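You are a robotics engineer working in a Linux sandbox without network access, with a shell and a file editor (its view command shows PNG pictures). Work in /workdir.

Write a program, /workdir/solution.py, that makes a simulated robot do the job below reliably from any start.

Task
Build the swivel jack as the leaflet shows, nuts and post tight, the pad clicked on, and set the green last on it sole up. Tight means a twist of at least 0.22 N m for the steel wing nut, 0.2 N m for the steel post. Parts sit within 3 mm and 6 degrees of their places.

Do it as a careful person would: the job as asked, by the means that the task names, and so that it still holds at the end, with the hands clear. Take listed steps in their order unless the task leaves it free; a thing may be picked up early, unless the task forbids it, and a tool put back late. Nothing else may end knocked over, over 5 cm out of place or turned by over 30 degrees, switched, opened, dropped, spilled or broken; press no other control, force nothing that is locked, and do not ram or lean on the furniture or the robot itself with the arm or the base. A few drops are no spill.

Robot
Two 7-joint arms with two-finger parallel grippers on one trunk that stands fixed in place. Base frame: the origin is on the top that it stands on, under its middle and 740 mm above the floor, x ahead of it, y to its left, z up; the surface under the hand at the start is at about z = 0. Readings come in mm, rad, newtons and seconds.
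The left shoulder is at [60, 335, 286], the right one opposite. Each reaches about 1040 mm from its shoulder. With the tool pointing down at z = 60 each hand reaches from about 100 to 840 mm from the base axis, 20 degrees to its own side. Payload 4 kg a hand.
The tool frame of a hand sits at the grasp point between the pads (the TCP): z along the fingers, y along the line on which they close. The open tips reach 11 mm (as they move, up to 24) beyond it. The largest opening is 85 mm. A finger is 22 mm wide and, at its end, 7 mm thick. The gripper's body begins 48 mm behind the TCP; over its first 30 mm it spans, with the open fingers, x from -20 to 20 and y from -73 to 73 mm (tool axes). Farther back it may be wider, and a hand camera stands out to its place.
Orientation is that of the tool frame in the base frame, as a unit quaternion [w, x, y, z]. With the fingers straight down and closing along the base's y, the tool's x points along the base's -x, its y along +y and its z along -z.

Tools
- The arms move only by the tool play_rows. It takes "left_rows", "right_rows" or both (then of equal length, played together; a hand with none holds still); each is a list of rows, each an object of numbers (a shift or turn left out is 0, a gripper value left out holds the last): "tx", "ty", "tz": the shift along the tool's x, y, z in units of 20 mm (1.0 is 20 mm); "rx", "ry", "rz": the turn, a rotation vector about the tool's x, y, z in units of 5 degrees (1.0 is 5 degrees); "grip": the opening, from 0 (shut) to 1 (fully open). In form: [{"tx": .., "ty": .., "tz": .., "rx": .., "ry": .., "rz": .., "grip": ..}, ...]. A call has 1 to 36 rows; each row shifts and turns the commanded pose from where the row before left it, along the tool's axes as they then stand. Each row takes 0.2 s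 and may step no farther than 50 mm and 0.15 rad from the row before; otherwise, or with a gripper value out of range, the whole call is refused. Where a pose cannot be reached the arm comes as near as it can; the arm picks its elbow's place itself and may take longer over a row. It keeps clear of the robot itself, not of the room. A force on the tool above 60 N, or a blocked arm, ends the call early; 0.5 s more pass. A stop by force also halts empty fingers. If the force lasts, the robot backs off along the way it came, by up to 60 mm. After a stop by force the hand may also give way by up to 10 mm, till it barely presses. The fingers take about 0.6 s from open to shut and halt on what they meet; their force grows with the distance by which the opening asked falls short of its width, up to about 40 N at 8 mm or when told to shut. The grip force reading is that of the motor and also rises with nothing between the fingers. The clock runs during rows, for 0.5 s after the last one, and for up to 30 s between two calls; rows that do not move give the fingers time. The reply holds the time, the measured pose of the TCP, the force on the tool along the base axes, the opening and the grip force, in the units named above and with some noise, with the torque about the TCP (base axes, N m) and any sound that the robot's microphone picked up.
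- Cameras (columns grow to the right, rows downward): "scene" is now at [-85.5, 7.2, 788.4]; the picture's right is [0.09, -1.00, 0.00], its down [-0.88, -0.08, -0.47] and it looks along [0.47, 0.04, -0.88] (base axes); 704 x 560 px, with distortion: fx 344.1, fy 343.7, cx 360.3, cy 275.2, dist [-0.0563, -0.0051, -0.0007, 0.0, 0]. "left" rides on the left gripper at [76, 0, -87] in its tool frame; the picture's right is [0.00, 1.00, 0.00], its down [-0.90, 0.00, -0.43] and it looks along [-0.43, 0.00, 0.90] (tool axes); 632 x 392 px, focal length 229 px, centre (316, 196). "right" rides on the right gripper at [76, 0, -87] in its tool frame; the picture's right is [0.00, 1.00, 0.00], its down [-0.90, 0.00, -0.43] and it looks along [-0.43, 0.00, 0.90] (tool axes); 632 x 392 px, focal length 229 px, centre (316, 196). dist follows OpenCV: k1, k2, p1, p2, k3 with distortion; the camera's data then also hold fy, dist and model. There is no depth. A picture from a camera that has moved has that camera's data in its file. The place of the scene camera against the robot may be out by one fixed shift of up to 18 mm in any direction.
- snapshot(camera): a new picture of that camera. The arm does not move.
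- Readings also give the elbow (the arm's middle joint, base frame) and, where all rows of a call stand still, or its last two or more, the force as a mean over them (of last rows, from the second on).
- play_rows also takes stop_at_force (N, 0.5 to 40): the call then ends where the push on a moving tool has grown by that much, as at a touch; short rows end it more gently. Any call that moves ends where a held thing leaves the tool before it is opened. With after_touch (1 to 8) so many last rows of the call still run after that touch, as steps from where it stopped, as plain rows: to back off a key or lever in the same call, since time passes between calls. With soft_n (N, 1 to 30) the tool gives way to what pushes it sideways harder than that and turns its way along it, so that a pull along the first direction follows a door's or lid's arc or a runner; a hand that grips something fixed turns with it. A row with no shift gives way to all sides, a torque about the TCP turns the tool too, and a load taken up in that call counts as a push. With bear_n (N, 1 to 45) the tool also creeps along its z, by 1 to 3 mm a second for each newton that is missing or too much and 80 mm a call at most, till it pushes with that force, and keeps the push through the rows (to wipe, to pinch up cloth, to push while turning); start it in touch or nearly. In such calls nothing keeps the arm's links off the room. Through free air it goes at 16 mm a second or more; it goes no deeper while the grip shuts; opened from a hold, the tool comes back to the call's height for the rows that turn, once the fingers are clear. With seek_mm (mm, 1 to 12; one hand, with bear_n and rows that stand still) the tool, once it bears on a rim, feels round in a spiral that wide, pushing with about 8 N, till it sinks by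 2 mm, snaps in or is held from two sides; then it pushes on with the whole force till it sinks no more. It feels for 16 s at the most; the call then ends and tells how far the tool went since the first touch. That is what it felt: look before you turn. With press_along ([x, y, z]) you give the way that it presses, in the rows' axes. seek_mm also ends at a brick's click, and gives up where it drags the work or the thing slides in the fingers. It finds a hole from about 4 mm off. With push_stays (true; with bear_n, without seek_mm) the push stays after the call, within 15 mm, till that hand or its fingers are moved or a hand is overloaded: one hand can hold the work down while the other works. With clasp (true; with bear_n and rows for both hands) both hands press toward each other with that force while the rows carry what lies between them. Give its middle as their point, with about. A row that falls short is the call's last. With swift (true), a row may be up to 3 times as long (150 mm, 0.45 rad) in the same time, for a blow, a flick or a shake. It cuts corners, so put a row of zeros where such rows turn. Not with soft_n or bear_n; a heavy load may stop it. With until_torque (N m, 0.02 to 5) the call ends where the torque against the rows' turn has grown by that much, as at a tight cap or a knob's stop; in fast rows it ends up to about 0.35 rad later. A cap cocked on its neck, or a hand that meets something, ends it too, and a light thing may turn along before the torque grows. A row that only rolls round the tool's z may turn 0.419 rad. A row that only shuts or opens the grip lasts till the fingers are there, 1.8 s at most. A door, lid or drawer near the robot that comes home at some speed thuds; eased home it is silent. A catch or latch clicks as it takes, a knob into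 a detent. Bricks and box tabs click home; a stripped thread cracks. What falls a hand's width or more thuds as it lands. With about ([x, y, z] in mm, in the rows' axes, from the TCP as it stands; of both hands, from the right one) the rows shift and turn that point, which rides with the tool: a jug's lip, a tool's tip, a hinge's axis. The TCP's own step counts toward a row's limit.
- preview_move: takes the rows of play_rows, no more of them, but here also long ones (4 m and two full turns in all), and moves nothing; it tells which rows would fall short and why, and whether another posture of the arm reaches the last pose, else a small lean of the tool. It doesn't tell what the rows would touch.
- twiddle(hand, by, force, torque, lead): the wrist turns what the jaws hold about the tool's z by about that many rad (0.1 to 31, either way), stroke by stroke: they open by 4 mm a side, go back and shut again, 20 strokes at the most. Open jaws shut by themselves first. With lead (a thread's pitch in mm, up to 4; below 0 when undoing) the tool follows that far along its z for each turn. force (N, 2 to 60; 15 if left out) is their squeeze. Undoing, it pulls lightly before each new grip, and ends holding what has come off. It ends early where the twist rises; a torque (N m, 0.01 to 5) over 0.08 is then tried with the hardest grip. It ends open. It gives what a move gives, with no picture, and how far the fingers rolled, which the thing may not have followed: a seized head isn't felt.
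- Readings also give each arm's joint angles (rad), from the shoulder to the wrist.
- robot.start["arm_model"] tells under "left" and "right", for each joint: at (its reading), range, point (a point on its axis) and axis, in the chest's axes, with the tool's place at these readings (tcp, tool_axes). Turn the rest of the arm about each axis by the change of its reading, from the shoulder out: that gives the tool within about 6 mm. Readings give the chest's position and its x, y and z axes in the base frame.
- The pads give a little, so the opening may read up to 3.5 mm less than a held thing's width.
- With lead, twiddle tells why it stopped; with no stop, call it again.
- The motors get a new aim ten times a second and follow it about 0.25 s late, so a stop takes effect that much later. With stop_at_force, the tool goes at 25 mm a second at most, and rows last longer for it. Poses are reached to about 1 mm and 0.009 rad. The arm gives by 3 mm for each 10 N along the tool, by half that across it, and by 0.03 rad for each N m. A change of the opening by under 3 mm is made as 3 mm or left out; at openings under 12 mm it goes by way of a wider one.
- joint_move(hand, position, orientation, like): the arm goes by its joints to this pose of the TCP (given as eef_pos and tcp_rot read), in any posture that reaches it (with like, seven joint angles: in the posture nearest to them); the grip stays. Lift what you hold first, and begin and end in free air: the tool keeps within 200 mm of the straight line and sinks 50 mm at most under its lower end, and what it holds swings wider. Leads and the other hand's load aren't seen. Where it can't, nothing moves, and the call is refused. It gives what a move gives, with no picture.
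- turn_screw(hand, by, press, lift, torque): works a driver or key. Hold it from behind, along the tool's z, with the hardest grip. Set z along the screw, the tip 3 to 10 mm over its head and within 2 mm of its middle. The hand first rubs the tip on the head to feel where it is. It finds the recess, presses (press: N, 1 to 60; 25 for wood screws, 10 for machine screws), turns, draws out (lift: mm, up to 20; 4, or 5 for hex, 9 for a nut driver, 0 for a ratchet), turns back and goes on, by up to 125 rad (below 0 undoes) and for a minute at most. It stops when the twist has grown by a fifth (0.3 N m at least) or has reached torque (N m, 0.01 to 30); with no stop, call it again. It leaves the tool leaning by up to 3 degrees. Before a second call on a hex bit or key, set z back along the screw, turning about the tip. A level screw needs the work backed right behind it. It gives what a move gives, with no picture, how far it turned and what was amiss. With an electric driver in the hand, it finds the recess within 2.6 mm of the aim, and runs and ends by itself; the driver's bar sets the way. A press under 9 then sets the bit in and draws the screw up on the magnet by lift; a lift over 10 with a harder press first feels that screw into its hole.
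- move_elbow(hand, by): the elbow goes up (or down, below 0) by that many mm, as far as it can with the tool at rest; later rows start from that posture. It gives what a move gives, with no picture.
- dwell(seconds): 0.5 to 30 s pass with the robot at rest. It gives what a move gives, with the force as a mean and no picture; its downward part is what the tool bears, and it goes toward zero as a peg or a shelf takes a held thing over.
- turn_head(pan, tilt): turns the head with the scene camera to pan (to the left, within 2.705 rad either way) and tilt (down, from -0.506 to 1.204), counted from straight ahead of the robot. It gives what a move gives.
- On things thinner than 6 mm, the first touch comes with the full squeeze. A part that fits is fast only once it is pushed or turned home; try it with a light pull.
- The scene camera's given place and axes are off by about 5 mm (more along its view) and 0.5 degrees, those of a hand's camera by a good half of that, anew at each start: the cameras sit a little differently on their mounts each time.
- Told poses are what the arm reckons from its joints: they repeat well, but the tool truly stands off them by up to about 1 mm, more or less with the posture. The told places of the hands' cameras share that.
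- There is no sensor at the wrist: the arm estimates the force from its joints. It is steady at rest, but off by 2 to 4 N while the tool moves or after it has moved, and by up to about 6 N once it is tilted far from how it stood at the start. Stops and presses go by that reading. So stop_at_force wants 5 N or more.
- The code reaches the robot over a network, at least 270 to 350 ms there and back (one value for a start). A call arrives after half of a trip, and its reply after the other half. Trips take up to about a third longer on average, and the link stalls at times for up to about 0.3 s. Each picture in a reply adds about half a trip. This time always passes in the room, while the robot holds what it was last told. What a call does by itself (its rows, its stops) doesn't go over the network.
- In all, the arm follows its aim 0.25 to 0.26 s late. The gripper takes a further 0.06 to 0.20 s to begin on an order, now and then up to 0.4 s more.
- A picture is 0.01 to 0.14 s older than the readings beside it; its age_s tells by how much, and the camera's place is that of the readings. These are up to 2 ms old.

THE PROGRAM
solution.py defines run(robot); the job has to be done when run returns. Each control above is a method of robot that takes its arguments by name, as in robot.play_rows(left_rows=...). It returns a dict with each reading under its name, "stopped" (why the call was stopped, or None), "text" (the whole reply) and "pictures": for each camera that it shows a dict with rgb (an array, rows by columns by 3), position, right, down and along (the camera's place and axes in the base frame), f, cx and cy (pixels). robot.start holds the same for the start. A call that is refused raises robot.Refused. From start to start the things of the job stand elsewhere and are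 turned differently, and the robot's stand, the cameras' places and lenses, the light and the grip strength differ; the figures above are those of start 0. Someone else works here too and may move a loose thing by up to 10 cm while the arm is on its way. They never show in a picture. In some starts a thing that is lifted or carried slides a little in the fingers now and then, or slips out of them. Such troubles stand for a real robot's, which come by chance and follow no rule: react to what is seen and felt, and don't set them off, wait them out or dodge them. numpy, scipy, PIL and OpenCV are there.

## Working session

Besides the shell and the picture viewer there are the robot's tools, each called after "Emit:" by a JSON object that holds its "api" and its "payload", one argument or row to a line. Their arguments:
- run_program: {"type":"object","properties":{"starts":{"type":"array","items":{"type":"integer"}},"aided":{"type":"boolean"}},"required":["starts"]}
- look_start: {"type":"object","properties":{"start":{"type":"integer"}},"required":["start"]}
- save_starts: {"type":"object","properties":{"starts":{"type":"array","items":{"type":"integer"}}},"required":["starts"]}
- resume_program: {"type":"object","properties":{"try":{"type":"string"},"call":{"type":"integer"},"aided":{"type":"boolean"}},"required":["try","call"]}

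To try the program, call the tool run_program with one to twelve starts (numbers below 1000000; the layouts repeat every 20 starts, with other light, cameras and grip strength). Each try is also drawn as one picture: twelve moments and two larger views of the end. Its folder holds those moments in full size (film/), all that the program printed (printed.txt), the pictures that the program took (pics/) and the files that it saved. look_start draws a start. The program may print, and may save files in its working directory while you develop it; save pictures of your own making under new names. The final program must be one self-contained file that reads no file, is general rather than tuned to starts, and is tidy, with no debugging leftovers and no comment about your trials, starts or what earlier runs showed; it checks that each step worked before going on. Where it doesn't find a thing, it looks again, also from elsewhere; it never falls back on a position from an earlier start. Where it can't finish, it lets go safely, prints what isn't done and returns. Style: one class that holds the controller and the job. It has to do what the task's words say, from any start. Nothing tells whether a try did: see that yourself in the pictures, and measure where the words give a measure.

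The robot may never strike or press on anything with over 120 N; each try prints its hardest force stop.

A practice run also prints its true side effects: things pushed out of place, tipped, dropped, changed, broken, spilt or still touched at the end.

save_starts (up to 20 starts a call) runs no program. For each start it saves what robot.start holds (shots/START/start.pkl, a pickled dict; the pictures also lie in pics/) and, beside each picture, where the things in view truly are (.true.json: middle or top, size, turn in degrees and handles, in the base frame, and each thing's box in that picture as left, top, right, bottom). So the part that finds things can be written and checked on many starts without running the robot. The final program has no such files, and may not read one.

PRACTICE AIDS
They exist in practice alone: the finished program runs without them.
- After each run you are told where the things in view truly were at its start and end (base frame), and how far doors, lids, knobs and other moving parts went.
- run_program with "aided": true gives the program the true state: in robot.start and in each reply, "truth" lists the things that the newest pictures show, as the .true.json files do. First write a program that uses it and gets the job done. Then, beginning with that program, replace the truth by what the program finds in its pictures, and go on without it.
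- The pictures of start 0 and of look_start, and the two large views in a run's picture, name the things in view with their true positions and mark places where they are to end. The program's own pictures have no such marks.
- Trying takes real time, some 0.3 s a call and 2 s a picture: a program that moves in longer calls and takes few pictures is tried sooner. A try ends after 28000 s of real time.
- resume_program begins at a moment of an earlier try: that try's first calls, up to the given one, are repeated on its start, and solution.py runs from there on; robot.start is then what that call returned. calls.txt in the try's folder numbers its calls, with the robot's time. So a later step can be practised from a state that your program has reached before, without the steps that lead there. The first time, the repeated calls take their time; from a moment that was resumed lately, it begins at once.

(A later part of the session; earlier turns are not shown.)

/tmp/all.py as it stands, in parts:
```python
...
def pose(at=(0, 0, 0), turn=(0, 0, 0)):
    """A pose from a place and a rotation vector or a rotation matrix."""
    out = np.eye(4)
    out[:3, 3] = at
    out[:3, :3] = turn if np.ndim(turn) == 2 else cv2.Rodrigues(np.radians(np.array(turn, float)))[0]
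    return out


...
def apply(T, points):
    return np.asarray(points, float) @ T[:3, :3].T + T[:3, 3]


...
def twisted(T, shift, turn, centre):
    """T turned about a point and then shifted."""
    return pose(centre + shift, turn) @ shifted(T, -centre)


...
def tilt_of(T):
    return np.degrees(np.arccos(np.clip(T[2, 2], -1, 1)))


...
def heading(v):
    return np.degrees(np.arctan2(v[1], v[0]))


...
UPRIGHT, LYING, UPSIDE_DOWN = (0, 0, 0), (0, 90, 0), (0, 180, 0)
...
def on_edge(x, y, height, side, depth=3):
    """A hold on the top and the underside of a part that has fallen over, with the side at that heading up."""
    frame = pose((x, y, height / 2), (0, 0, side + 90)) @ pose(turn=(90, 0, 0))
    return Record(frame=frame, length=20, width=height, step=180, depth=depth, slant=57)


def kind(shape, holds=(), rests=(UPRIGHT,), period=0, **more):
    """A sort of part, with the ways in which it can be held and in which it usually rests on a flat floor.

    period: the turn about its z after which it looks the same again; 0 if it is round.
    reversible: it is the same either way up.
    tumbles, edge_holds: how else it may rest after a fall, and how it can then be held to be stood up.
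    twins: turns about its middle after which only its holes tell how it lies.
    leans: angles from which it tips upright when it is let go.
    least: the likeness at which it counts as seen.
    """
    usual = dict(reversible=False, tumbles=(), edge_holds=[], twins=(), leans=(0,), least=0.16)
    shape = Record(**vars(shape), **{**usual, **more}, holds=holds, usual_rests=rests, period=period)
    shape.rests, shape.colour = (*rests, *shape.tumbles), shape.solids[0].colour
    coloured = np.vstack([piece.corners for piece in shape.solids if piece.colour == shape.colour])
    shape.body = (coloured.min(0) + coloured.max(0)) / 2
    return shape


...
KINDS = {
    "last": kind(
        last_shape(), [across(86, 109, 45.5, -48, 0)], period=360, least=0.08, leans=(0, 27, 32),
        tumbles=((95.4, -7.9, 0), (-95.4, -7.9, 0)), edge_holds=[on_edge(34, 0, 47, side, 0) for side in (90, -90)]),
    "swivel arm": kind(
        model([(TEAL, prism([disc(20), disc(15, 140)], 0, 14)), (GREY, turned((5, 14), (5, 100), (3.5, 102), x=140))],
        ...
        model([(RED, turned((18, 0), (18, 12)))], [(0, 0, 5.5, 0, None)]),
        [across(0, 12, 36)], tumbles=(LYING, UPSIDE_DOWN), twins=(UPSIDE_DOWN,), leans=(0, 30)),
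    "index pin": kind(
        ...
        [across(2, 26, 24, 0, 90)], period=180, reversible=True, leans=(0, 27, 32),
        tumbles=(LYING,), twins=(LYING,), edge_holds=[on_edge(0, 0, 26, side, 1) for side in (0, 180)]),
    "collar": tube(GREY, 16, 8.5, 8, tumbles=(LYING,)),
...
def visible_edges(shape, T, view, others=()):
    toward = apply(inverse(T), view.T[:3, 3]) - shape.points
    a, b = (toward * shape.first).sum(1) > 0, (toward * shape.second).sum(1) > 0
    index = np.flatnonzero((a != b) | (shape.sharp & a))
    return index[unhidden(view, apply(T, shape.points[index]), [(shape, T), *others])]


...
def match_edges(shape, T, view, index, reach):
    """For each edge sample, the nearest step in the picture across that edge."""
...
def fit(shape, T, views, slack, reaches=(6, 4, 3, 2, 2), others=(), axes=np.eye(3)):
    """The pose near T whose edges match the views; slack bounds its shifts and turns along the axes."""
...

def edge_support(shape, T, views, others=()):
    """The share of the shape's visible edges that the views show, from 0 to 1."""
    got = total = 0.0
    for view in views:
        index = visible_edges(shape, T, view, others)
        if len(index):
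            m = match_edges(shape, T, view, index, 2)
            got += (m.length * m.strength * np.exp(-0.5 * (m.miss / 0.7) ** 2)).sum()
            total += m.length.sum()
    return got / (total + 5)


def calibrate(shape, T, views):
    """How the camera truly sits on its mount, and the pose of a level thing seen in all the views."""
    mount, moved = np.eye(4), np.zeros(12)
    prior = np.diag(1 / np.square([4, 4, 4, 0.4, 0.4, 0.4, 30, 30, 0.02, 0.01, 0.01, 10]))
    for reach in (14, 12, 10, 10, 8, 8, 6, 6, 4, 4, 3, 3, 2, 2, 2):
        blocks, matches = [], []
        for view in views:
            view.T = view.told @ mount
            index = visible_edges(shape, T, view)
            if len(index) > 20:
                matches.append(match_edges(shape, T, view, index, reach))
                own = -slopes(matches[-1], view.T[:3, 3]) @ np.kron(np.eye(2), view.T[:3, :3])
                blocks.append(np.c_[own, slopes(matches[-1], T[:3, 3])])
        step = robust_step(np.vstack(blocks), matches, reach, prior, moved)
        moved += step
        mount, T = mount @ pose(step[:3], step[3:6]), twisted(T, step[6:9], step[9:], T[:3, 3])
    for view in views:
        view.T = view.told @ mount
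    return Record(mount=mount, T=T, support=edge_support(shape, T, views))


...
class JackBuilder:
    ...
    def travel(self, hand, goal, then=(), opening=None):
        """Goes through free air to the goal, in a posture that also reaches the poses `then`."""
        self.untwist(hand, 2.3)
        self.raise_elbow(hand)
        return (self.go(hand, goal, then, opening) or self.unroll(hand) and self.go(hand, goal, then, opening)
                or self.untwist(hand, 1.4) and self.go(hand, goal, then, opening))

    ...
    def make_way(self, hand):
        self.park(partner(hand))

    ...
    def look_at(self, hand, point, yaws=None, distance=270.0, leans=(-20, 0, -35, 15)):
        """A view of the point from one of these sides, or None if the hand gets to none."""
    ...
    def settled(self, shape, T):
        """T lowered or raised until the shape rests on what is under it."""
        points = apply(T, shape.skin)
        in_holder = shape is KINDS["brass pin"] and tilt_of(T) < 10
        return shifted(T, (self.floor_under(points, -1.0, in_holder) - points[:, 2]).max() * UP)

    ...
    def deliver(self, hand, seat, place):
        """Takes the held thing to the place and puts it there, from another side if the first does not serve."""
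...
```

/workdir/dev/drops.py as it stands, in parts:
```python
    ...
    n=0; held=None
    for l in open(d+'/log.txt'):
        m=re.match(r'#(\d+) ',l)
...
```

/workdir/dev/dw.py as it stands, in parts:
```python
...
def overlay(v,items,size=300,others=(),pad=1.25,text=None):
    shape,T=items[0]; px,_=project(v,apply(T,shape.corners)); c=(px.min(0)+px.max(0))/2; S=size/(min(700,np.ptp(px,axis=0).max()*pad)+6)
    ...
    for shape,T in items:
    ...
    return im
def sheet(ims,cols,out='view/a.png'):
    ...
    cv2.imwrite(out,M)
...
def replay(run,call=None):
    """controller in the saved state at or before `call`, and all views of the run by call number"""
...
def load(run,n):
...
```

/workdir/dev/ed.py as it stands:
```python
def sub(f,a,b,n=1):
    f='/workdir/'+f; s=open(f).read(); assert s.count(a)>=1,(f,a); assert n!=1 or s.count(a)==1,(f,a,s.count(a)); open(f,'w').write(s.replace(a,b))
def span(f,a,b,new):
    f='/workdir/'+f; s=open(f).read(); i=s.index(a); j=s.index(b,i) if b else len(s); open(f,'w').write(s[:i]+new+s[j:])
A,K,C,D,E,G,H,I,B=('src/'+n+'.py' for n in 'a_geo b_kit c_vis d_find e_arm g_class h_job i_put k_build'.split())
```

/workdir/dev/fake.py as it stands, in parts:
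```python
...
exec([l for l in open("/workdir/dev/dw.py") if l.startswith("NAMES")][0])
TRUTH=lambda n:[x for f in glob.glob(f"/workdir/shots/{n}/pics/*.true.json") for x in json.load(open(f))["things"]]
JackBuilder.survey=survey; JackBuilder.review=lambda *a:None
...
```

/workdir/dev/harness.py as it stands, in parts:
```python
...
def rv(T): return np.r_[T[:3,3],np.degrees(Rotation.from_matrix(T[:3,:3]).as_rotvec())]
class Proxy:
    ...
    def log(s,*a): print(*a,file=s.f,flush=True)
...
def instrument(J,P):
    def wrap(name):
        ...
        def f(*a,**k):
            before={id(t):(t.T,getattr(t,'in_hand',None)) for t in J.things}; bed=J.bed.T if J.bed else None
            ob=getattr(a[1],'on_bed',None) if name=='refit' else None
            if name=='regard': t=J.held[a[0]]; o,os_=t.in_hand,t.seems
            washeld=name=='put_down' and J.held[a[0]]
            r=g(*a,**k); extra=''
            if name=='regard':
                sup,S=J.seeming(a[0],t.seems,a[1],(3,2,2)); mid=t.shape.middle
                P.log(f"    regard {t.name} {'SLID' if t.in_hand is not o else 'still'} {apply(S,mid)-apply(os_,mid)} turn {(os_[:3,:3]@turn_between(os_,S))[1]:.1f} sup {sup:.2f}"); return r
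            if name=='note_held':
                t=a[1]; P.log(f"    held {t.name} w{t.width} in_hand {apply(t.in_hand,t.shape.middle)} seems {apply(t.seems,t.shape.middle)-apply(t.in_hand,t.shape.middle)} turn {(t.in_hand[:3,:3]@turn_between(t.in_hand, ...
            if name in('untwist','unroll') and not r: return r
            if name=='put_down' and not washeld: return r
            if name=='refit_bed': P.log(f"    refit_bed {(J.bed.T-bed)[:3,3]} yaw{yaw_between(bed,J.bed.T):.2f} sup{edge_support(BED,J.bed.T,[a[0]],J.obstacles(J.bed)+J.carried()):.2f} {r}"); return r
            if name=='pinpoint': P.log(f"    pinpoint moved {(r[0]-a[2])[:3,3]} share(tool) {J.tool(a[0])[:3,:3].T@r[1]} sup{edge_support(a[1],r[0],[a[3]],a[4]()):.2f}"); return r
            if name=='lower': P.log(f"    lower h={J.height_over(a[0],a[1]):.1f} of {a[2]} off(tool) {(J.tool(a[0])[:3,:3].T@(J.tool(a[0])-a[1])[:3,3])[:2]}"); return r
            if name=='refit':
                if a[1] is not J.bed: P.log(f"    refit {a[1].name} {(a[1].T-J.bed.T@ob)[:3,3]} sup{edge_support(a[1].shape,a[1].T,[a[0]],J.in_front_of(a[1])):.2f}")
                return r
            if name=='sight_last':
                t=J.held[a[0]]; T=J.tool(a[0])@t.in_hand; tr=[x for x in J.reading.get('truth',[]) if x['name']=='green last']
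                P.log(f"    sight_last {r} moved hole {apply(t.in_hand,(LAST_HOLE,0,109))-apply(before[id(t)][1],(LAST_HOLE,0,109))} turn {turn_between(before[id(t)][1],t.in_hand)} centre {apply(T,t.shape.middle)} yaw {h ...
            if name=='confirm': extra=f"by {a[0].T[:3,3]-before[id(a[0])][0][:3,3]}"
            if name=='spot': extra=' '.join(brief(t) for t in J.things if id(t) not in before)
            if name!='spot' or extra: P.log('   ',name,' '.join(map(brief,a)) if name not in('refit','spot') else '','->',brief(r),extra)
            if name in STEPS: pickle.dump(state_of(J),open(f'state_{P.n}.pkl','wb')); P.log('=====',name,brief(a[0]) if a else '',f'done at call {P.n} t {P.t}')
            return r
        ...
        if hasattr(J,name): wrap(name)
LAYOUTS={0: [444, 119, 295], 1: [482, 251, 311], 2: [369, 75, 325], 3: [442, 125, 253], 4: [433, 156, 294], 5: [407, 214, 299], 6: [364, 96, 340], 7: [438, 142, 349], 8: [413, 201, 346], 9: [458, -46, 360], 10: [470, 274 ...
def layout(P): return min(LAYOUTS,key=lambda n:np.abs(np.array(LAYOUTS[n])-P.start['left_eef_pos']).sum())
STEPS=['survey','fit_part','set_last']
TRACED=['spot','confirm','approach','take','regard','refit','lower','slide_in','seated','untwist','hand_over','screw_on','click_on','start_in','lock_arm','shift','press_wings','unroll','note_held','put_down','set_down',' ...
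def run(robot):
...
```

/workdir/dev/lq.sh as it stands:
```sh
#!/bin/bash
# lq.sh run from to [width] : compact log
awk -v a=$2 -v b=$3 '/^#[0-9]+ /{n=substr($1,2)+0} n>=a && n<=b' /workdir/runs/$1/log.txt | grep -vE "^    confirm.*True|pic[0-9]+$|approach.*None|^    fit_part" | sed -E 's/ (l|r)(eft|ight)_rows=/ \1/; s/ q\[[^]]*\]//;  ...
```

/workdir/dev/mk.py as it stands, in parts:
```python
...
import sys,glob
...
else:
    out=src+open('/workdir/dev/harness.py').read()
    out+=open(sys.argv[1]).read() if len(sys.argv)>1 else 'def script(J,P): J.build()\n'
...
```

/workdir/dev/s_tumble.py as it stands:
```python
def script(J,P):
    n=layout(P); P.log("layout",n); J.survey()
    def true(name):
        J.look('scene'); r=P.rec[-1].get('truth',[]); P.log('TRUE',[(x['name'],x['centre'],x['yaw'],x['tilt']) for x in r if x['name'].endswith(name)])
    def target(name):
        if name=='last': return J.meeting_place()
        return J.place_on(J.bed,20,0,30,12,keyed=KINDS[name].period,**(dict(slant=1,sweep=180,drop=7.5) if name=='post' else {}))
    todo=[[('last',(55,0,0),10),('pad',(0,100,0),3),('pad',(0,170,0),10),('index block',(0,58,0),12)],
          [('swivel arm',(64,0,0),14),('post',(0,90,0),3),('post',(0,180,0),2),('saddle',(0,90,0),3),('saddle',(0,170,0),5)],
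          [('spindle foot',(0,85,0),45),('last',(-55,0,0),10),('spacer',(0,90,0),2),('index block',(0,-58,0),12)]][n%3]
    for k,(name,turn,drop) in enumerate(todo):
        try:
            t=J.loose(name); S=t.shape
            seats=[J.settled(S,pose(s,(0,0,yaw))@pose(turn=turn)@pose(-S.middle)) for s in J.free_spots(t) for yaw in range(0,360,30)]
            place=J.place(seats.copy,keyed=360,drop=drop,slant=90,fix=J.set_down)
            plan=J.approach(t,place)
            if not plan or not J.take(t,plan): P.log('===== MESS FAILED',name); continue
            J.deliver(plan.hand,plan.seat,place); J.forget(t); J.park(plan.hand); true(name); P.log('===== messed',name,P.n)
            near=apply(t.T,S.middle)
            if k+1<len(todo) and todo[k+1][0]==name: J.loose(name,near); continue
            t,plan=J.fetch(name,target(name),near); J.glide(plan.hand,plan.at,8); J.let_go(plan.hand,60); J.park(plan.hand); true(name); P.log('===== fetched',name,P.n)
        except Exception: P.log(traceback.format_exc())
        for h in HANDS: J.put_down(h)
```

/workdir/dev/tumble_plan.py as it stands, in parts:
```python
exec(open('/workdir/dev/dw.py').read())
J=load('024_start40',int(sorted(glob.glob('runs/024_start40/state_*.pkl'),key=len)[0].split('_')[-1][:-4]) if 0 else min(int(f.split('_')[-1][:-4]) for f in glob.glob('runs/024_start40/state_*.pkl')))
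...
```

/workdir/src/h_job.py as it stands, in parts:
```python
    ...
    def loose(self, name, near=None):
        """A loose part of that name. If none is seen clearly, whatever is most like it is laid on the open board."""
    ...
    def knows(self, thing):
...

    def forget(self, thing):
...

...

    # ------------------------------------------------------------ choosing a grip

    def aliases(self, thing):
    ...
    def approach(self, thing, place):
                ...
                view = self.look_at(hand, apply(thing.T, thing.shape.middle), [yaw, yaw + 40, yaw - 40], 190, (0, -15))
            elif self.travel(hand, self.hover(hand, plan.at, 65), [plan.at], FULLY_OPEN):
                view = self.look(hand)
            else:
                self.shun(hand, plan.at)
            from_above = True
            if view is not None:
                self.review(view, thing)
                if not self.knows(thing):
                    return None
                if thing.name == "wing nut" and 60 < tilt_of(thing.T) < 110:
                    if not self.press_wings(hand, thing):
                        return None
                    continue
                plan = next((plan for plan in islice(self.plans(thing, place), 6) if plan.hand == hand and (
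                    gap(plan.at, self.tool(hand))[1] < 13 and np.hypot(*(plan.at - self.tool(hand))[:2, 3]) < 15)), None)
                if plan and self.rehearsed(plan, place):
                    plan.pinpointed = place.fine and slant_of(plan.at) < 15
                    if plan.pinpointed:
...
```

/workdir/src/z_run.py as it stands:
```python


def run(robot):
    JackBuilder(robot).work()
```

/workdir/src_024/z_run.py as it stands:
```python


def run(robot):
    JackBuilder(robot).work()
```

```bash
cd /workdir && dev/lq.sh 025_start60 64 82 160; cat > /tmp/b.py <<'E'
exec(open('/workdir/dev/dw.py').read())
J,V=replay('025_start60',40)
S=KINDS['last']; T=pose((479.7,366.4,49.3),(-1.3,-122.7,-108.)); ims=[overlay(V[n],[(S,T)],400) for n in sorted(V) if 58<n<72][:3]
S=KINDS['pad']; T=pose((206,-207.5,12)); ims+=[overlay(V[n],[(S,T)],400,pad=1.8) for n in sorted(V) if 236<n<248][:3]
J,V=replay('025_start67',40)
S=KINDS['post']; T=pose((256.1,-155.5,12)); ims+=[overlay(V[n],[(S,T)],400,pad=1.8) for n in sorted(V) if 83<n<96][:3]
sheet(ims,3)
E
python3 /tmp/b.py
```

```text
 approach <last [479.7 366.4 49.3 -1.3 -122.7 -108. ] s0.32> . -> <plan left c7.4 at[446.7 386.4 75.4] lean90 slant14 open65> 
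#66 t146 l14 sf=9 p[446.0,385.4,75.5] F[-0.4,1.8,1.4] Mz0.27 w64.7 
#67 t148 l1 p[446.3,385.7,75.4] F[0.3,0.2,1.7] Mz0.16 w51.5 
#68 t149 l1 p[446.4,385.7,75.4] F[0.8,0.1,1.4] Mz0.09 w64.7 
 shun left [446.7 386.4 75.4 171. 16.7 -18.6] -> None 
#69 t151 l3 p[446.1,385.9,134.7] F[1.5,1.8,0.1] Mz-0.09 w64.7 
 take -> False 
#71 t154 l9 p[413.7,363.9,256.6] F[1.8,2.3,1.7] Mz-0.07 w84.8 
 spot -> None <last [485.4 361.9 47.2 -0.4 -124.9 -110.4] s0.38>
#74 t159 l7 p[447.1,381.8,136.8] F[1.5,2.0,1.0] Mz-0.14 w84.8 
 approach <last [485.7 362.3 47.9 -1.8 -124.7 -109. ] s0.34> . -> <plan left c9.5 at[448.1 382.7 73.4] lean90 slant7 open65> 
#77 t163 l14 sf=9 p[448.3,383.4,73.0] F[1.1,1.7,1.5] Mz0.29 w64.7 
#78 t165 l1 p[448.2,383.2,73.8] F[0.2,2.0,0.9] Mz0.21 w52.9 
#79 t167 l1 p[448.6,382.9,72.8] F[0.1,2.1,0.2] Mz0.25 w65.2 
 shun left [448.1 382.7 73.4 172.7 15.2 1.4] -> None 
#80 t168 l3 p[448.7,383.2,133.5] F[0.9,2.1,1.2] Mz-0.08 w65.2 
 take -> False 
 shift <last [485.7 362.3 47.9 -1.8 -124.7 -109. ] s0.34> -> None 
#82 t171 l8 p[421.8,361.3,256.5] F[1.5,2.9,0.1] Mz-0.03 w85.1 
```

View /workdir/view/a.png

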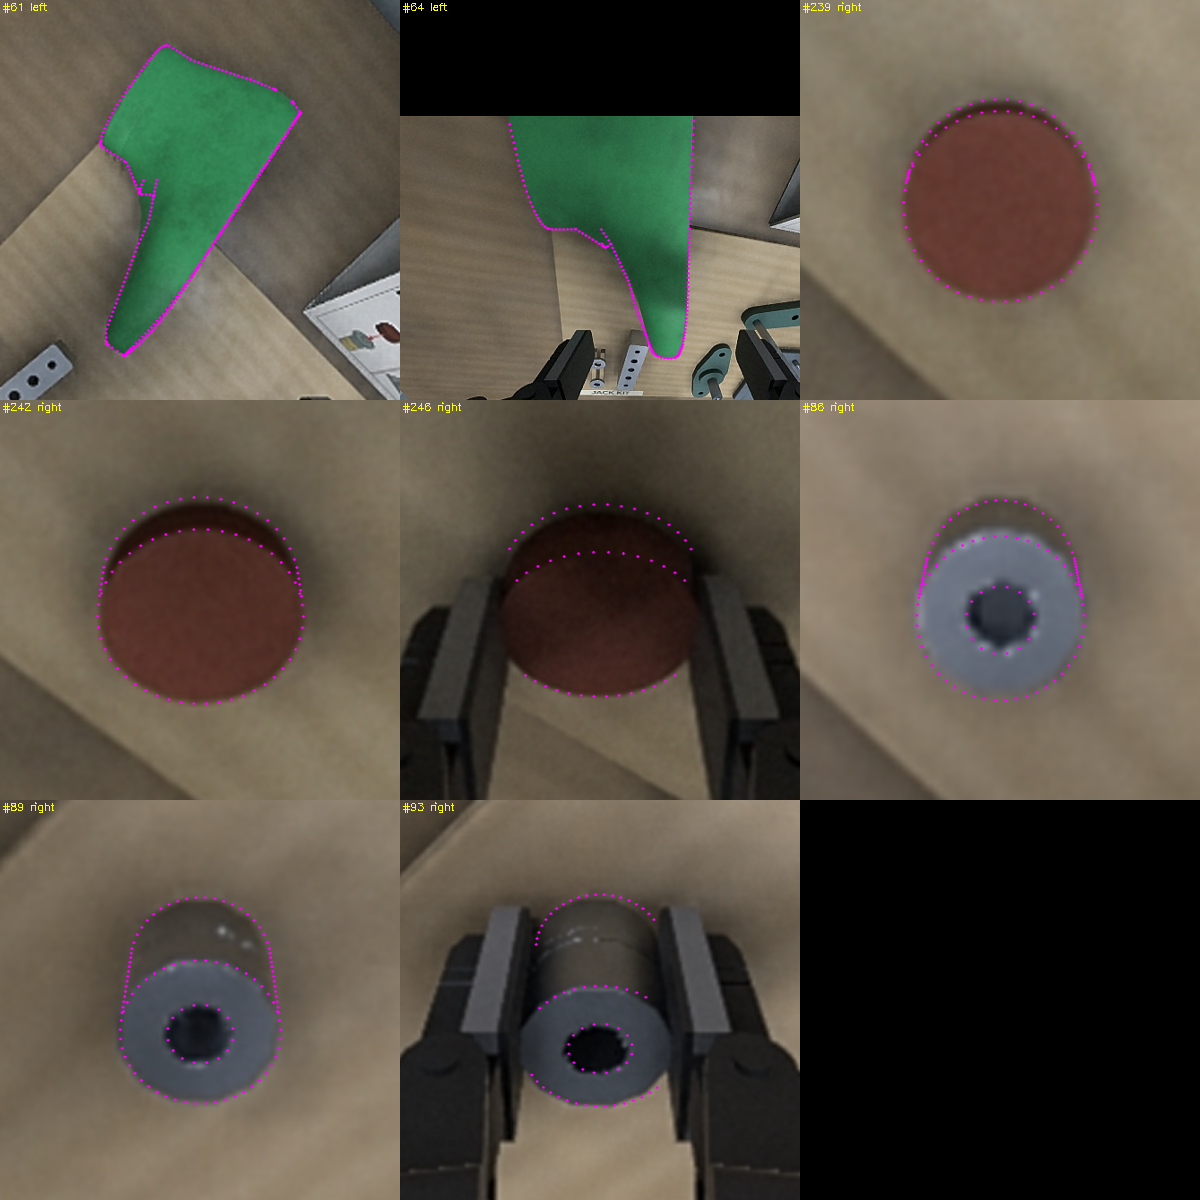

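```bash
cd /workdir && cat > /tmp/e.py <<'E'
exec(open('/workdir/dev/ed.py').read())
sub(K,'on_edge(34, 0, 47','on_edge(36, 0, 51')
sub(K,"twins: turns about its middle after which","twin: a turn about its middle after which")
sub(K,"twins=(),","twin=None,"); sub(K,"twins=(UPSIDE_DOWN,)","twin=UPSIDE_DOWN",2); sub(K,"twins=(LYING,)","twin=LYING")
span(C,'def edge_support(','def calibrate(','''def edge_support(shape, T, views, others=(), holes_only=False):
    """The share of the shape's visible edges that the views show, from 0 to 1. Without holes in sight, a little."""
    got = total = 0.0
    for view in views:
        index = visible_edges(shape, T, view, others)
        if holes_only:
            index = index[(shape.first[index] == shape.second[index]).all(1)]
        if len(index):
            m = match_edges(shape, T, view, index, 2)
            got += (m.length * m.strength * np.exp(-0.5 * (m.miss / 0.7) ** 2)).sum()
            total += m.length.sum()
    return (got + holes_only) / (total + 5)


''')
sub(H,'''    # ------------------------------------------------------------ choosing a grip
''','''    def mistaken(self, hand, thing, view):
        """Whether the thing's holes show that it lies the other way round. If so, its pose is put right."""
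        shape, T = thing.shape, thing.T
        if shape.twin is None:
            return False
        middle, yaw = apply(T, shape.middle), heading(T[:3, 2])
        if not shape.period and abs(T[2, 2]) < 0.5:
            start = self.aimed[hand]
            view = self.look_at(hand, middle, [yaw + turn for turn in (0, 180, 30, -30, 150, 210)], 170, (25, -55)) or view
            self.travel(hand, start)
        twin = self.settled(shape, twisted(T, 0, T[:3, :3] @ shape.twin, middle))
        support = [edge_support(shape, fit(shape, S, [view], (2, 2, 0.5, 1, 1, 3), (4, 3, 2)), [view], (), True)
                   for S in (T, twin)]
        if support[1] > support[0] + 0.03:
            thing.T = twin
        return thing.T is twin

    # ------------------------------------------------------------ choosing a grip
''')
sub(H,'''                if not self.knows(thing):
                    return None
''','''                if not self.knows(thing) or self.mistaken(hand, thing, view):
                    return None
''')
E
python3 /tmp/e.py; cat > /tmp/b.py <<'E'
exec(open('/workdir/dev/dw.py').read())
import re
ims=[]
for d in sorted(glob.glob('runs/024_*'))+sorted(glob.glob('runs/025_*')):
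    run=d.split('/')[-1]; J,V=replay(run); n=0; out=[]
    for l in open(d+'/log.txt'):
        m=re.match(r'#(\d+) ',l)
        if m: n=int(m[1])
        m=re.match(r'    approach <(pad|post|index block) \[(.*?)\] .*<plan',l)
        if m:
            S=KINDS[m[1]]; a=np.array(m[2].split(),float); T=pose(a[:3],a[3:]); v=V[max(k for k in V if k<=n)]
            twin=J.settled(S,twisted(T,0,T[:3,:3]@S.twin,apply(T,S.middle)))
            s=[edge_support(S,fit(S,X,[v],(2,2,.5,1,1,3),(4,3,2)),[v],(),True) for X in (T,twin)]
            out.append(f'{m[1][:5]} t{tilt_of(T):.0f} {s[0]:.2f}/{s[1]:.2f}')
            if s[0]<s[1]+.1: ims.append(overlay(v,[(S,T)],200,pad=1.5,text=run+out[-1]))
    print(run,out)
if ims: sheet(ims,6)
E
timeout 580 python3 /tmp/b.py
```

```text
024_start40 ['index t9 0.55/0.20', 'post t0 0.63/0.16', 'post t0 0.62/0.15', 'pad t0 0.20/0.03']
024_start41 ['index t0 0.61/0.20', 'post t0 0.32/0.27', 'pad t0 0.20/0.03']
024_start42 ['index t6 0.74/0.20', 'post t0 0.62/0.18', 'pad t0 0.20/0.03']
024_start43 ['index t12 0.78/0.20', 'post t0 0.69/0.14', 'pad t0 0.20/0.03']
024_start44 ['index t0 0.65/0.20', 'index t0 0.66/0.20', 'post t0 0.42/0.28', 'pad t0 0.20/0.05']
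024_start45 ['index t0 0.84/0.20', 'post t0 0.73/0.20', 'pad t0 0.20/0.05']
024_start46 ['index t4 0.46/0.20', 'post t0 0.30/0.33', 'pad t0 0.20/0.03']
024_start47 ['index t17 0.73/0.43', 'index t0 0.84/0.20', 'post t90 0.43/0.45', 'post t0 0.71/0.17', 'pad t0 0.20/0.04']
024_start48 ['index t0 0.74/0.20']
024_start49 ['index t0 0.44/0.20', 'post t0 0.37/0.34', 'post t0 0.57/0.22', 'pad t0 0.20/0.03']
025_start60 ['pad t0 0.20/0.04', 'pad t96 0.70/0.20', 'pad t0 0.20/0.04', 'index t0 0.81/0.20', 'index t0 0.84/0.20']
025_start62 ['post t0 0.29/0.25']
025_start67 ['post t90 0.41/0.41', 'post t90 0.19/0.59', 'post t0 0.51/0.17']
```

View /workdir/view/a.png

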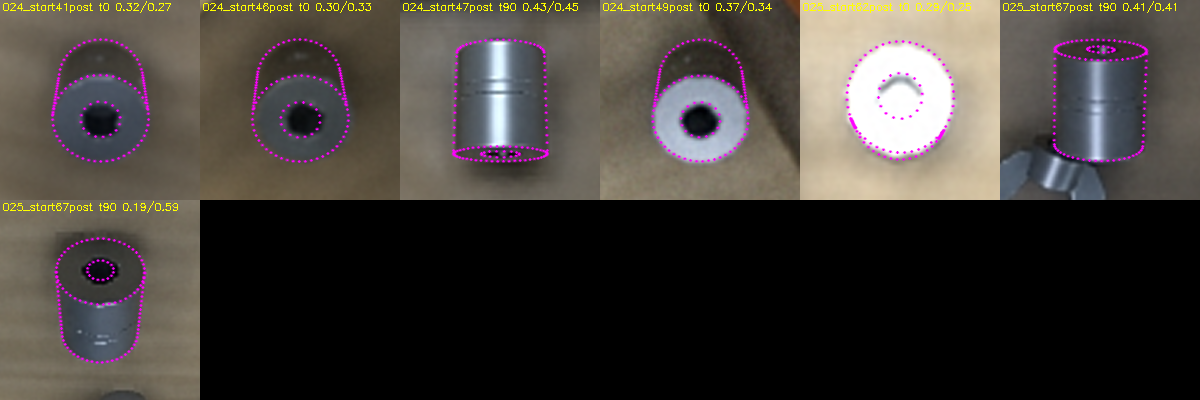

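```bash
cd /workdir && cat > /tmp/e.py <<'E'
import glob,json
L={}
for n in range(20):
    for f in glob.glob(f'/workdir/shots/{n}/pics/*.true.json'):
        for x in json.load(open(f))['things']:
            if x['name']=='green last': L[n]=[round(v) for v in x['centre'][:2]]
s=open('/workdir/dev/harness.py').read()
i=s.index('LAYOUTS='); j=s.index('STEPS=')
s=s[:i]+f"LAYOUTS={L}\ndef layout(P): return min(LAYOUTS,key=lambda n:sum(np.abs(np.array(LAYOUTS[n])-x['centre'][:2]).sum() for x in P.start.get('truth',[]) if x['name']=='green last'))\n"+s[j:]
s=s.replace("'ease_on']","'ease_on','mistaken']").replace("if name in('untwist','unroll') and","if name in('untwist','unroll','mistaken') and")
open('/workdir/dev/harness.py','w').write(s); print(L)
s=open('/workdir/dev/s_tumble.py').read()
s=s.replace("J.deliver(plan.hand,plan.seat,place); J.forget(t); J.park","J.deliver(plan.hand,plan.seat,place); J.park").replace("J.loose(name,near); continue\n","continue\n            J.forget(t)\n")
s=s.replace("('swivel arm',(64,0,0),14)","('swivel arm',(80,0,0),40)").replace(",('saddle',(0,170,0),5)","").replace("('saddle',(0,90,0),3)","('saddle',(0,70,0),3)").replace("('post',(0,90,0),3),","").replace("(0,100,0)","(0,90,0)")
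s=s.replace("    for k,(name","""    if n==7:
        t=J.loose('post'); yaw=heading(t.T[:3,2]); J.make_way('left')
        for y,lean in ((0,25),(180,25),(0,-55),(180,-55)):
            v=J.look_at('left',apply(t.T,t.shape.middle),[yaw+y],170,(lean,)); P.log('POSTVIEW',y,lean,v is not None,rv(t.T))
    for k,(name""")
open('/workdir/dev/s_tumble.py','w').write(s)
E
python3 /tmp/e.py; python3 dev/mk.py dev/s_tumble.py
```

```text
{0: [441, 410], 1: [469, 516], 2: [459, 377], 3: [502, 475], 4: [409, 427], 5: [406, 499], 6: [518, 468], 7: [424, 480], 8: [453, 507], 9: [456, 440], 10: [441, 604], 11: [475, 531], 12: [459, 377], 13: [478, 417], 14: [417, 403], 15: [460, 497], 16: [478, 383], 17: [559, 498], 18: [459, 377], 19: [377, 428]}
```

Emit:
{"api": "run_program", "payload": {
  "starts": [60,67,62],
  "aided": true
}}

```text
start 60: the program ran to its end; ended at 888 s after 423 calls; force stops 0; side effects: none; picture: runs/026_start60/film.png
truly, at the start (base frame, mm): spindle foot middle [253.0, 258.0, 40.0], turned -90.0 degrees; steel washer middle [223.0, 435.0, 22.0], turned -90.0 degrees; steel washer middle [273.0, 435.0, 22.0], turned -90.0 degrees; index block middle [284.0, 389.0, 25.0], turned 85.0 degrees; brass bearing ring middle [174.0, -301.0, 16.0], turned -48.0 degrees; swivel arm middle [398.0, 169.0, 63.0], turned 105.0 degrees; black collar middle [276.0, -253.0, 16.0], turned 170.0 degrees; brass last pin middle [438.0, -127.0, 33.0], turned -90.0 degrees; red index pin middle [484.0, -180.0, 26.0], turned 165.0 degrees; long toe sleeve middle [491.0, -234.0, 29.0], turned 31.0 degrees; yellow spacer middle [233.0, -118.0, 17.0], turned -162.0 degrees; yellow spacer middle [334.0, -100.0, 17.0], turned -7.0 degrees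; toe saddle middle [447.0, -74.0, 23.0], turned -14.0 degrees; green last middle [441.0, 410.0, 66.0], turned 121.0 degrees; steel wing nut middle [184.0, -101.0, 21.0], turned 176.0 degrees; steel wing nut middle [342.0, -334.0, 21.0], turned -126.0 degrees
truly, at the end (base frame, mm): spindle foot middle [253.0, 258.0, 40.0], turned -90.0 degrees; index block middle [284.0, 389.0, 25.0], turned 85.0 degrees; brass bearing ring middle [174.0, -301.0, 16.0], turned -48.0 degrees; swivel arm middle [398.0, 169.0, 63.0], turned 105.0 degrees; black collar middle [276.0, -253.0, 16.0], turned 170.0 degrees; brass last pin middle [438.0, -127.0, 33.0], turned -90.0 degrees; red index pin middle [484.0, -180.0, 26.0], turned 165.0 degrees; long toe sleeve middle [491.0, -234.0, 29.0], turned 31.0 degrees; yellow spacer middle [233.0, -118.0, 17.0], turned -162.0 degrees; yellow spacer middle [334.0, -100.0, 17.0], turned -7.0 degrees; toe saddle middle [447.0, -74.0, 23.0], turned -14.0 degrees; green last middle [266.0, 480.0, 51.0], turned 49.0 degrees; steel wing nut middle [180.0, -101.0, 20.0], turned 176.0 degrees; steel wing nut middle [344.0, -331.0, 20.0], turned -126.0 degrees; steel post middle [129.0, -88.0, 14.0], turned -47.0 degrees; rubber toe pad middle [386.0, 2.0, 18.0], turned 135.0 degrees

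start 67: the program ran to its end; ended at 468 s after 225 calls; force stops 0; side effects: none; picture: runs/026_start67/film.png
truly, at the start (base frame, mm): spindle foot middle [303.0, 308.0, 40.0], turned -90.0 degrees; steel washer middle [273.0, 485.0, 22.0], turned -90.0 degrees; steel washer middle [323.0, 485.0, 22.0], turned -90.0 degrees; index block middle [294.0, 551.0, 20.0], turned -111.0 degrees; brass bearing ring middle [219.0, -253.0, 16.0], turned -170.0 degrees; swivel arm middle [472.0, 150.0, 63.0], turned -97.0 degrees; black collar middle [339.0, -246.0, 16.0], turned 148.0 degrees; brass last pin middle [488.0, -77.0, 33.0], turned -90.0 degrees; red index pin middle [415.0, 4.0, 21.0], turned 166.0 degrees; long toe sleeve middle [430.0, -115.0, 41.0], turned -136.0 degrees; yellow spacer middle [344.0, -39.0, 17.0], turned -4.0 degrees; yellow spacer middle [204.0, -63.0, 5.0], turned -145.0 degrees; toe saddle middle [486.0, -265.0, 23.0], turned -35.0 degrees; green last middle [424.0, 480.0, 66.0], turned 93.0 degrees; steel wing nut middle [156.0, -126.0, 8.0], turned -112.0 degrees; steel wing nut middle [265.0, -58.0, 20.0], turned 36.0 degrees
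truly, at the end (base frame, mm): spindle foot middle [303.0, 308.0, 40.0], turned -90.0 degrees; steel washer middle [273.0, 485.0, 22.0], turned -90.0 degrees; steel washer middle [323.0, 485.0, 22.0], turned -90.0 degrees; index block middle [294.0, 551.0, 20.0], turned -111.0 degrees; brass bearing ring middle [219.0, -253.0, 16.0], turned -170.0 degrees; swivel arm middle [472.0, 151.0, 63.0], turned -132.0 degrees; black collar middle [339.0, -246.0, 16.0], turned 148.0 degrees; brass last pin middle [488.0, -77.0, 33.0], turned -90.0 degrees; red index pin middle [415.0, 4.0, 21.0], turned 166.0 degrees; long toe sleeve middle [430.0, -115.0, 41.0], turned -136.0 degrees; yellow spacer middle [344.0, -39.0, 17.0], turned -4.0 degrees; yellow spacer middle [204.0, -63.0, 5.0], turned -145.0 degrees; toe saddle middle [346.0, -126.0, 28.0], turned -59.0 degrees; green last middle [424.0, 480.0, 66.0], turned 93.0 degrees; steel wing nut middle [156.0, -126.0, 8.0], turned -112.0 degrees; steel wing nut middle [265.0, -58.0, 20.0], turned 36.0 degrees

start 62: the program ran to its end; ended at 446 s after 204 calls; force stops 0; side effects: none; picture: runs/026_start62/film.png
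truly, at the start (base frame, mm): spindle foot middle [303.0, 308.0, 40.0], turned -90.0 degrees; steel washer middle [273.0, 485.0, 22.0], turned -90.0 degrees; steel washer middle [323.0, 485.0, 22.0], turned -90.0 degrees; index block middle [353.0, 411.0, 25.0], turned 78.0 degrees; brass bearing ring middle [140.0, -190.0, 4.0], turned 14.0 degrees; swivel arm middle [414.0, 97.0, 63.0], turned -88.0 degrees; black collar middle [366.0, -189.0, 16.0], turned 121.0 degrees; brass last pin middle [488.0, -77.0, 33.0], turned -90.0 degrees; red index pin middle [492.0, -191.0, 21.0], turned -62.0 degrees; long toe sleeve middle [481.0, -36.0, 41.0], turned 68.0 degrees; yellow spacer middle [167.0, 37.0, 5.0], turned -38.0 degrees; yellow spacer middle [211.0, -114.0, 12.0], turned -67.0 degrees; toe saddle middle [432.0, -296.0, 23.0], turned -80.0 degrees; green last middle [459.0, 377.0, 66.0], turned -90.0 degrees; steel wing nut middle [326.0, -71.0, 20.0], turned 73.0 degrees; steel wing nut middle [283.0, -163.0, 20.0], turned 56.0 degrees
truly, at the end (base frame, mm): spindle foot middle [366.0, 262.0, 47.0], turned 103.0 degrees; steel washer middle [273.0, 485.0, 22.0], turned -90.0 degrees; steel washer middle [323.0, 486.0, 22.0], turned -90.0 degrees; index block middle [364.0, 475.0, 25.0], turned 122.0 degrees; brass bearing ring middle [140.0, -190.0, 4.0], turned 14.0 degrees; swivel arm middle [414.0, 97.0, 63.0], turned -88.0 degrees; black collar middle [366.0, -189.0, 16.0], turned 121.0 degrees; brass last pin middle [488.0, -77.0, 33.0], turned -90.0 degrees; red index pin middle [492.0, -191.0, 21.0], turned -62.0 degrees; long toe sleeve middle [481.0, -36.0, 41.0], turned 68.0 degrees; yellow spacer middle [167.0, 37.0, 5.0], turned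 -38.0 degrees; yellow spacer middle [211.0, -114.0, 12.0], turned -67.0 degrees; toe saddle middle [432.0, -296.0, 23.0], turned -80.0 degrees; green last middle [565.0, 371.0, 38.0], turned -78.0 degrees; steel wing nut middle [326.0, -71.0, 20.0], turned 73.0 degrees; steel wing nut middle [283.0, -163.0, 20.0], turned 56.0 degrees
```

```bash
cd /workdir; for n in 60 67 62; do echo "== $n"; dev/lq.sh 026_start$n 30 900 140 | grep -E "spot|approach|take.*False|shift|confirm|mistaken|POSTV|put_down|=====|TRUE|Error|blocked|FORCE|thud|left the" | head -50; done
```

```text
== 60
 spot -> None <last [442.6 410.1 12.1 120.6] s0.40> <swivel arm [415.7 103.9 12.1 105.2] s0.60> <spindle foot [253.1 257.6 12.1 89.7] s0.47>
===== survey done at call 36 t 65.4
 approach <last [442.5 410.2 12.1 120.7] s0.39> . -> <plan left c4.0 at[467. 368.9 116.4] lean0 slant0 open63.5> 
TRUE [('green last',[462.0,449.0,40.0],173.0,104)]
===== messed last 54
 spot -> None <last [456.2 396.2 52.8 12.2 139.5 109.5] s0.43>
 approach <last [456.5 396.1 52.1 13.3 140.3 110.1] s0.33> . -> <plan left c7.2 at[425.8 430.1 68.9] lean90 slant15 open69> 
#74 t153 l17 sf=7 p[424.5,421.2,101.3] F[0.3,3.3,-2.2] Mz-0.01 w47.6 r7 FORCE
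 put_down left -> None 
 confirm <last [461.7 395. 49.5 -6.1 -131.3 -118.9] s0.33> . -> False by [0. 0. 0.]
 spot -> None <last [447.9 458.7 52.8 33.1 -120.8 -96.4] s0.18>
 approach <last [447.6 462.2 50. 30.2 -117.5 -93.1] s0.33> . -> <plan left c8.0 at[403.3 466.8 69.9] lean90 slant13 open69> 
#90 t183 l36 p[429.7,489.1,112.6] F[0.5,2.5,14.2] Mz-0.21 w0.0 r16 the held thing left the tool
 spot -> None <last [466.1 510.6 47.8 60.3 -82.7 -62.1] s0.42>
 approach <last [466.1 510.4 46.3 61.5 -82.5 -62.8] s0.37> . -> <plan left c7.5 at[434.2 473.3 70.8] lean90 slant14 open69> 
#113 t222 l17 sf=7 p[394.2,474.2,101.6] F[0.9,2.3,-3.6] Mz0.28 w45.1 r9 FORCE
 put_down left -> None 
 confirm <last [436.7 466.9 49.5 22.3 -118. -104.8] s0.37> . -> False by [0. 0. 0.]
 spot -> None <last [393.9 513. 46.9 51.9 -91.9 -72.3] s0.44>
 approach <last [393.9 512.4 46.5 52.2 -92.1 -72.6] s0.36> . -> <plan left c7.3 at[355.2 488.4 71.5] lean90 slant6 open69> 
#137 t264 l17 sf=7 p[328.6,487.3,108.6] F[1.3,1.2,-2.6] Mz0.13 w45.1 r6 FORCE
 put_down left -> None 
 confirm <last [373.6 488. 49.5 30.5 -113. -99.6] s0.36> . -> False by [0. 0. 0.]
 spot -> None <last [308.6 516.8 47. 58.6 -85.5 -65.3] s0.45>
 approach <last [308.4 516.3 46.5 58.9 -85.7 -65.6] s0.34> . -> <plan left c7.8 at[275.2 490.3 71. ] lean90 slant13 open69> 
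 take -> False 
 spot -> None <last [311.4 515.7 45.8 58.9 -86.3 -67.7] s0.36>
 approach <last [311.3 515.6 45.9 58.6 -85.2 -68.7] s0.29> . -> <plan left c7.6 at[276.8 485.4 70.3] lean90 slant5 open69> 
#176 t351 l17 sf=7 p[279.2,486.6,106.7] F[0.0,0.8,-2.2] Mz-0.11 w42.8 r7 FORCE
 put_down left -> None 
 confirm <last [310.5 516.8 48.9 63.5 -83.8 -70.8] s0.29> . -> False by [0. 0. 0.]
 spot -> None <last [239.7 516.6 46.1 85.1 -44.2 -26.8] s0.30>
 approach <last [238.9 516.6 46.1 85.3 -45.3 -25.8] s0.26> . -> <plan left c8.5 at[250.5 465.6 69.2] lean90 slant26 open69> 
#204 t404 l17 sf=7 p[218.9,516.1,104.9] F[0.6,2.3,-1.7] Mz-0.1 w45.9 r11 FORCE
 put_down left -> None 
 confirm <washer [223.4 434.7 20.1 3.7] s0.42> . -> False by [0. 0. 0.]
 confirm <last [183.9 529.2 48. 95.6 10.9 17. ] s0.26> . -> False by [0. 0. 0.]
 spot -> None <last [235.4 526.2 57.1 91.7 35.5 38.8] s0.08>
 t,plan=J.fetch(name,target(name),near); J.glide(plan.hand,plan.at,8); J.let_go(plan.hand,60); J.park(plan.hand); true(name); P.log('===== f
 raise RuntimeError(f"the {name} could not be picked up")
RuntimeError: the last could not be picked up
 approach <pad [418.5 -251.4 12.1 -2.7] s0.53> . -> <plan left c4.2 at[410.1 -251.4 36.3] lean50 slant50 open54> 
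TRUE []
===== messed pad 231
 approach <pad [201.3 -212.7 30.2 -23.1 87.8 23. ] s0.42> . -> <plan left c6.6 at[206.2 -210. 38.4] lean102 slant12 open54> 
TRUE [('rubber toe pad',[204.0,-207.0,18.0],-125.0,180)]
===== messed pad 253
 spot -> None <pad [203.5 -206.7 12.1 -1.7] s0.44>
 mistaken right <pad [203.6 -206.8 24.1 -5.8 -179.9 0. ] s0.43> . -> True 
 mistaken left <pad [203.4 -207.4 24.1 -3.1 180. -0. ] s0.50> . -> True 
== 67
 spot -> None <last [424.9 480.1 12. 93. ] s0.43> <saddle [487. -264.9 12. 0.2] s0.38> <swivel arm [480.9 217.3 11.9 -0. -0.1 -97.1] s0.38> 
===== survey done at call 35 t 59.8
POSTVIEW 0 25 True [167.6 -140.1 14.8 2.9 94.2 -4. ]
POSTVIEW 180 25 True [167.6 -140.1 14.8 2.9 94.2 -4. ]
POSTVIEW 0 -55 False [167.6 -140.1 14.8 2.9 94.2 -4. ]
POSTVIEW 180 -55 False [167.6 -140.1 14.8 2.9 94.2 -4. ]
 approach <swivel arm [480.5 217.5 12. -0.1 -0.1 -97. ] s0.35> . -> <plan left c8.4 at[472.7 154. 36.1] lean0 slant0 open53.5> 
TRUE [('swivel arm',[331.0,637.0,316.0],-132.0,0)]
===== messed swivel arm 53
#56 t134 l9 sf=7 p[474.8,153.9,36.1] F[-0.5,-0.9,-3.8] Mz-0.02 w36.0 r9 FORCE
 put_down left -> None 
 spot -> None <swivel arm [517.2 201. 12. -132. ] s0.40>
 approach <swivel arm [517. 201.1 12. -131.9] s0.43> . -> <plan left.9 at[474.3 153.5 37. ] lean0 slant0 open53.5> 
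TRUE [('swivel arm',[472.0,151.0,63.0],-132.0,0)]
===== fetched swivel arm 75
 approach <post [195.6 -142.4 12.8 -126.6 1.5 126.6] s0.27> . -> <plan left c6.7 at[190.4 -147.7 33.1] lean126 slant39 open43.4> 
TRUE []
===== messed post 113
 spot -> None <post [256.9 -156.3 40. -7.3 -179.9 0. ] s0.32>
 confirm <post [256.7 -156.8 40. 15.8 179.3 -0. ] s0.32> . -> False by [0. 0. 0.]
 spot -> None <post [298.9 -215.6 40. -1. 180. -0. ] s0.35>
 spot -> None <brass pin [486. -82.1 35. -37.2 84.3 37.2] s0.41>
 approach <post [300. -216.6 40. -12.2 179.6 0. ] s0.33> . -> <plan right c4.2 at[292. -206.3 36. ] lean126 slant54 open43.4> 
 approach <post [269.3 -157.1 24.8 -127. 0.9 127. ] s0.37> . -> <plan left c3.8 at[239.4 -156.7 36. ] lean36 slant54 open43.4> 
 approach <post [255.6 -156.8 12. -164.6] s0.54> . -> <plan left.5 at[255.6 -156.8 37.9] lean0 slant0 open43.4> 
TRUE []
===== fetched post 185
 approach <saddle [488.8 -265.9 12. -1.9] s0.37> . -> <plan right c3.5 at[477.9 -263. 38.1] lean36 slant36 open54> 
TRUE [('toe saddle',[346.0,-126.0,28.0],-59.0,67)]
===== messed saddle 205
 spot -> None <saddle [347.7 -125.9 12. 6. ] s0.18>
 approach <saddle [337.1 -125.4 23.4 0. 65.4 -0.1] s0.29> . -> <plan right c2.9 at[359.8 -125.5 39. ] lean36 slant29 open54> 
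TRUE [('toe saddle',[346.0,-126.0,28.0],-59.0,67)]
===== fetched saddle 225
== 62
 spot -> None <last [458.4 376.6 12.1 -89.8] s0.33> <swivel arm [411.4 164.3 12.1 -87.7] s0.42> <saddle [432.9 -295.3 12.1 2.4] s0.37> <spin
===== survey done at call 34 t 56.6
 approach <spindle foot [303.1 307. 12.1 89.7] s0.40> . -> <plan left c9.1 at[305.1 307. 35.6] lean12 slant12 open70> 
#51 t118 l23 p[333.4,640.1,289.6] F[-1.0,-0.2,0.8] Mz0.09 w61.6 heard: thud
TRUE [('spindle foot',[369.0,256.0,34.0],80.0,102)]
===== messed spindle foot 52
 spot -> None <spindle foot [368.9 283.5 41. 88.7 64.8 -62.9] s0.26>
 approach <spindle foot [373.8 282.4 39.8 86. 73.1 -70.2] s0.35> . -> <plan left c7.0 at[343.5 277. 65.3] lean90 slant18 open28> 
 confirm <index block [354.5 413.4 13.5 5.7 -7. 78.3] s0.39> . -> False by [0. 0. 0.]
 spot -> None <index block [355.9 412.6 14.1 4.6 -7.3 77.7] s0.32>
 approach <spindle foot [364. 262.5 18.8 -7.8 10.7 108.7] s0.37> . -> <plan left c1.0 at[363.9 267.1 41.7] lean0 slant11 open70> 
TRUE [('spindle foot',[365.0,269.0,46.0],110.0,12)]
===== fetched spindle foot 88
 approach <last [458.6 377.1 12.1 -0.1 -0.1 -89.9] s0.36> . -> <plan left c4.2 at[458.6 425.3 116.3] lean0 slant0 open63.5> 
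TRUE [('green last',[444.0,376.0,56.0],21.0,79)]
===== messed last 106
 spot -> None <last [464.4 324.6 46.3 -78.1 -18.2 14.6] s0.39>
 spot -> None <last [464.6 325.1 46.1 -77.6 -18.2 14.6] s0.38>
 shift <last [464.6 325.1 46.1 -77.6 -18.2 14.6] s0.38> -> None 
 spot -> None <last [464.6 325.1 46.2 -77.7 -18.1 14.6] s0.38>
 spot -> None <last [473. 324.3 62.1 -83.1 -8.4 28.5] s0.23>
 approach <last [464.7 324.8 46.3 -78.2 -18.1 14.4] s0.27> . -> <plan left c8.3 at[480.9 354.3 71.5] lean90 slant30 open69> 
 take -> False 
 shift <last [464.7 324.8 46.3 -78.2 -18.1 14.4] s0.27> -> None 
 spot -> None <last [466.4 325.2 56.1 -77.7 -8.1 21.7] s0.29>
 approach <last [464. 321. 46.6 -78.7 -18.8 15.1] s0.27> . -> <plan left c9.9 at[483.6 352.3 73.1] lean90 slant19 open69> 
 take -> False 
 spot -> None <last [466.8 323.8 57.5 -78.2 -7. 22.4] s0.27>
 approach <last [464.2 319.1 46.6 -78.9 -18.8 15.1] s0.28> . -> <plan left c11.8 at[483.7 350.5 73.1] lean90 slant19 open69> 
 take -> False 
 shift <last [464.2 319.1 46.6 -78.9 -18.8 15.1] s0.28> -> None 
 spot -> None <last [467. 322.8 59.4 -79.8 -6.3 23.8] s0.26>
 approach <last [463.3 318.7 46.6 -77.9 -18.4 15.6] s0.29> . -> <plan left c7.2 at[487.1 351.3 74. ] lean90 slant11 open69> 
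#183 t392 l20 sf=7 p[473.7,341.7,122.0] F[2.0,1.8,-2.9] Mz0.31 w46.4 r5 FORCE
 put_down left -> None 
 confirm <spindle foot [364.3 268.6 12.1 109. ] s0.37> . -> False by [0. 0. 0.]
 confirm <last [429.9 352.3 49.6 -91.2 37.4 -40.5] s0.29> . -> False by [0. 0. 0.]
 spot -> None <spindle foot [365.1 252.7 19.6 -11. 13.9 101.8] s0.42>
 spot -> None <last [513.4 361.1 53.8 -88.7 68.5 -58. ] s0.51>
 spot -> None <last [513.4 360.9 53. -88.5 68.3 -57.4] s0.35>
 shift <last [513.4 360.9 53. -88.5 68.3 -57.4] s0.35> -> None 
 spot -> None <last [513.4 361. 53.4 -88.6 68.1 -57.6] s0.35>
 spot -> None <last [513.4 361. 53.4 -88.6 68.2 -57.6] s0.35>
 shift <last [513.4 361. 53.4 -88.6 68.2 -57.6] s0.35> -> None 
 t,plan=J.fetch(name,target(name),near); J.glide(plan.hand,plan.at,8); J.let_go(plan.hand,60); J.park(plan.hand); true(name); P.log('===== f
 raise RuntimeError(f"the {name} could not be picked up")
RuntimeError: the last could not be picked up
===== MESS FAILED spacer
 confirm <index block [353.5 410.6 12.2 78.4] s0.31> . -> False by [0. 0. 0.]
===== MESS FAILED index block
```

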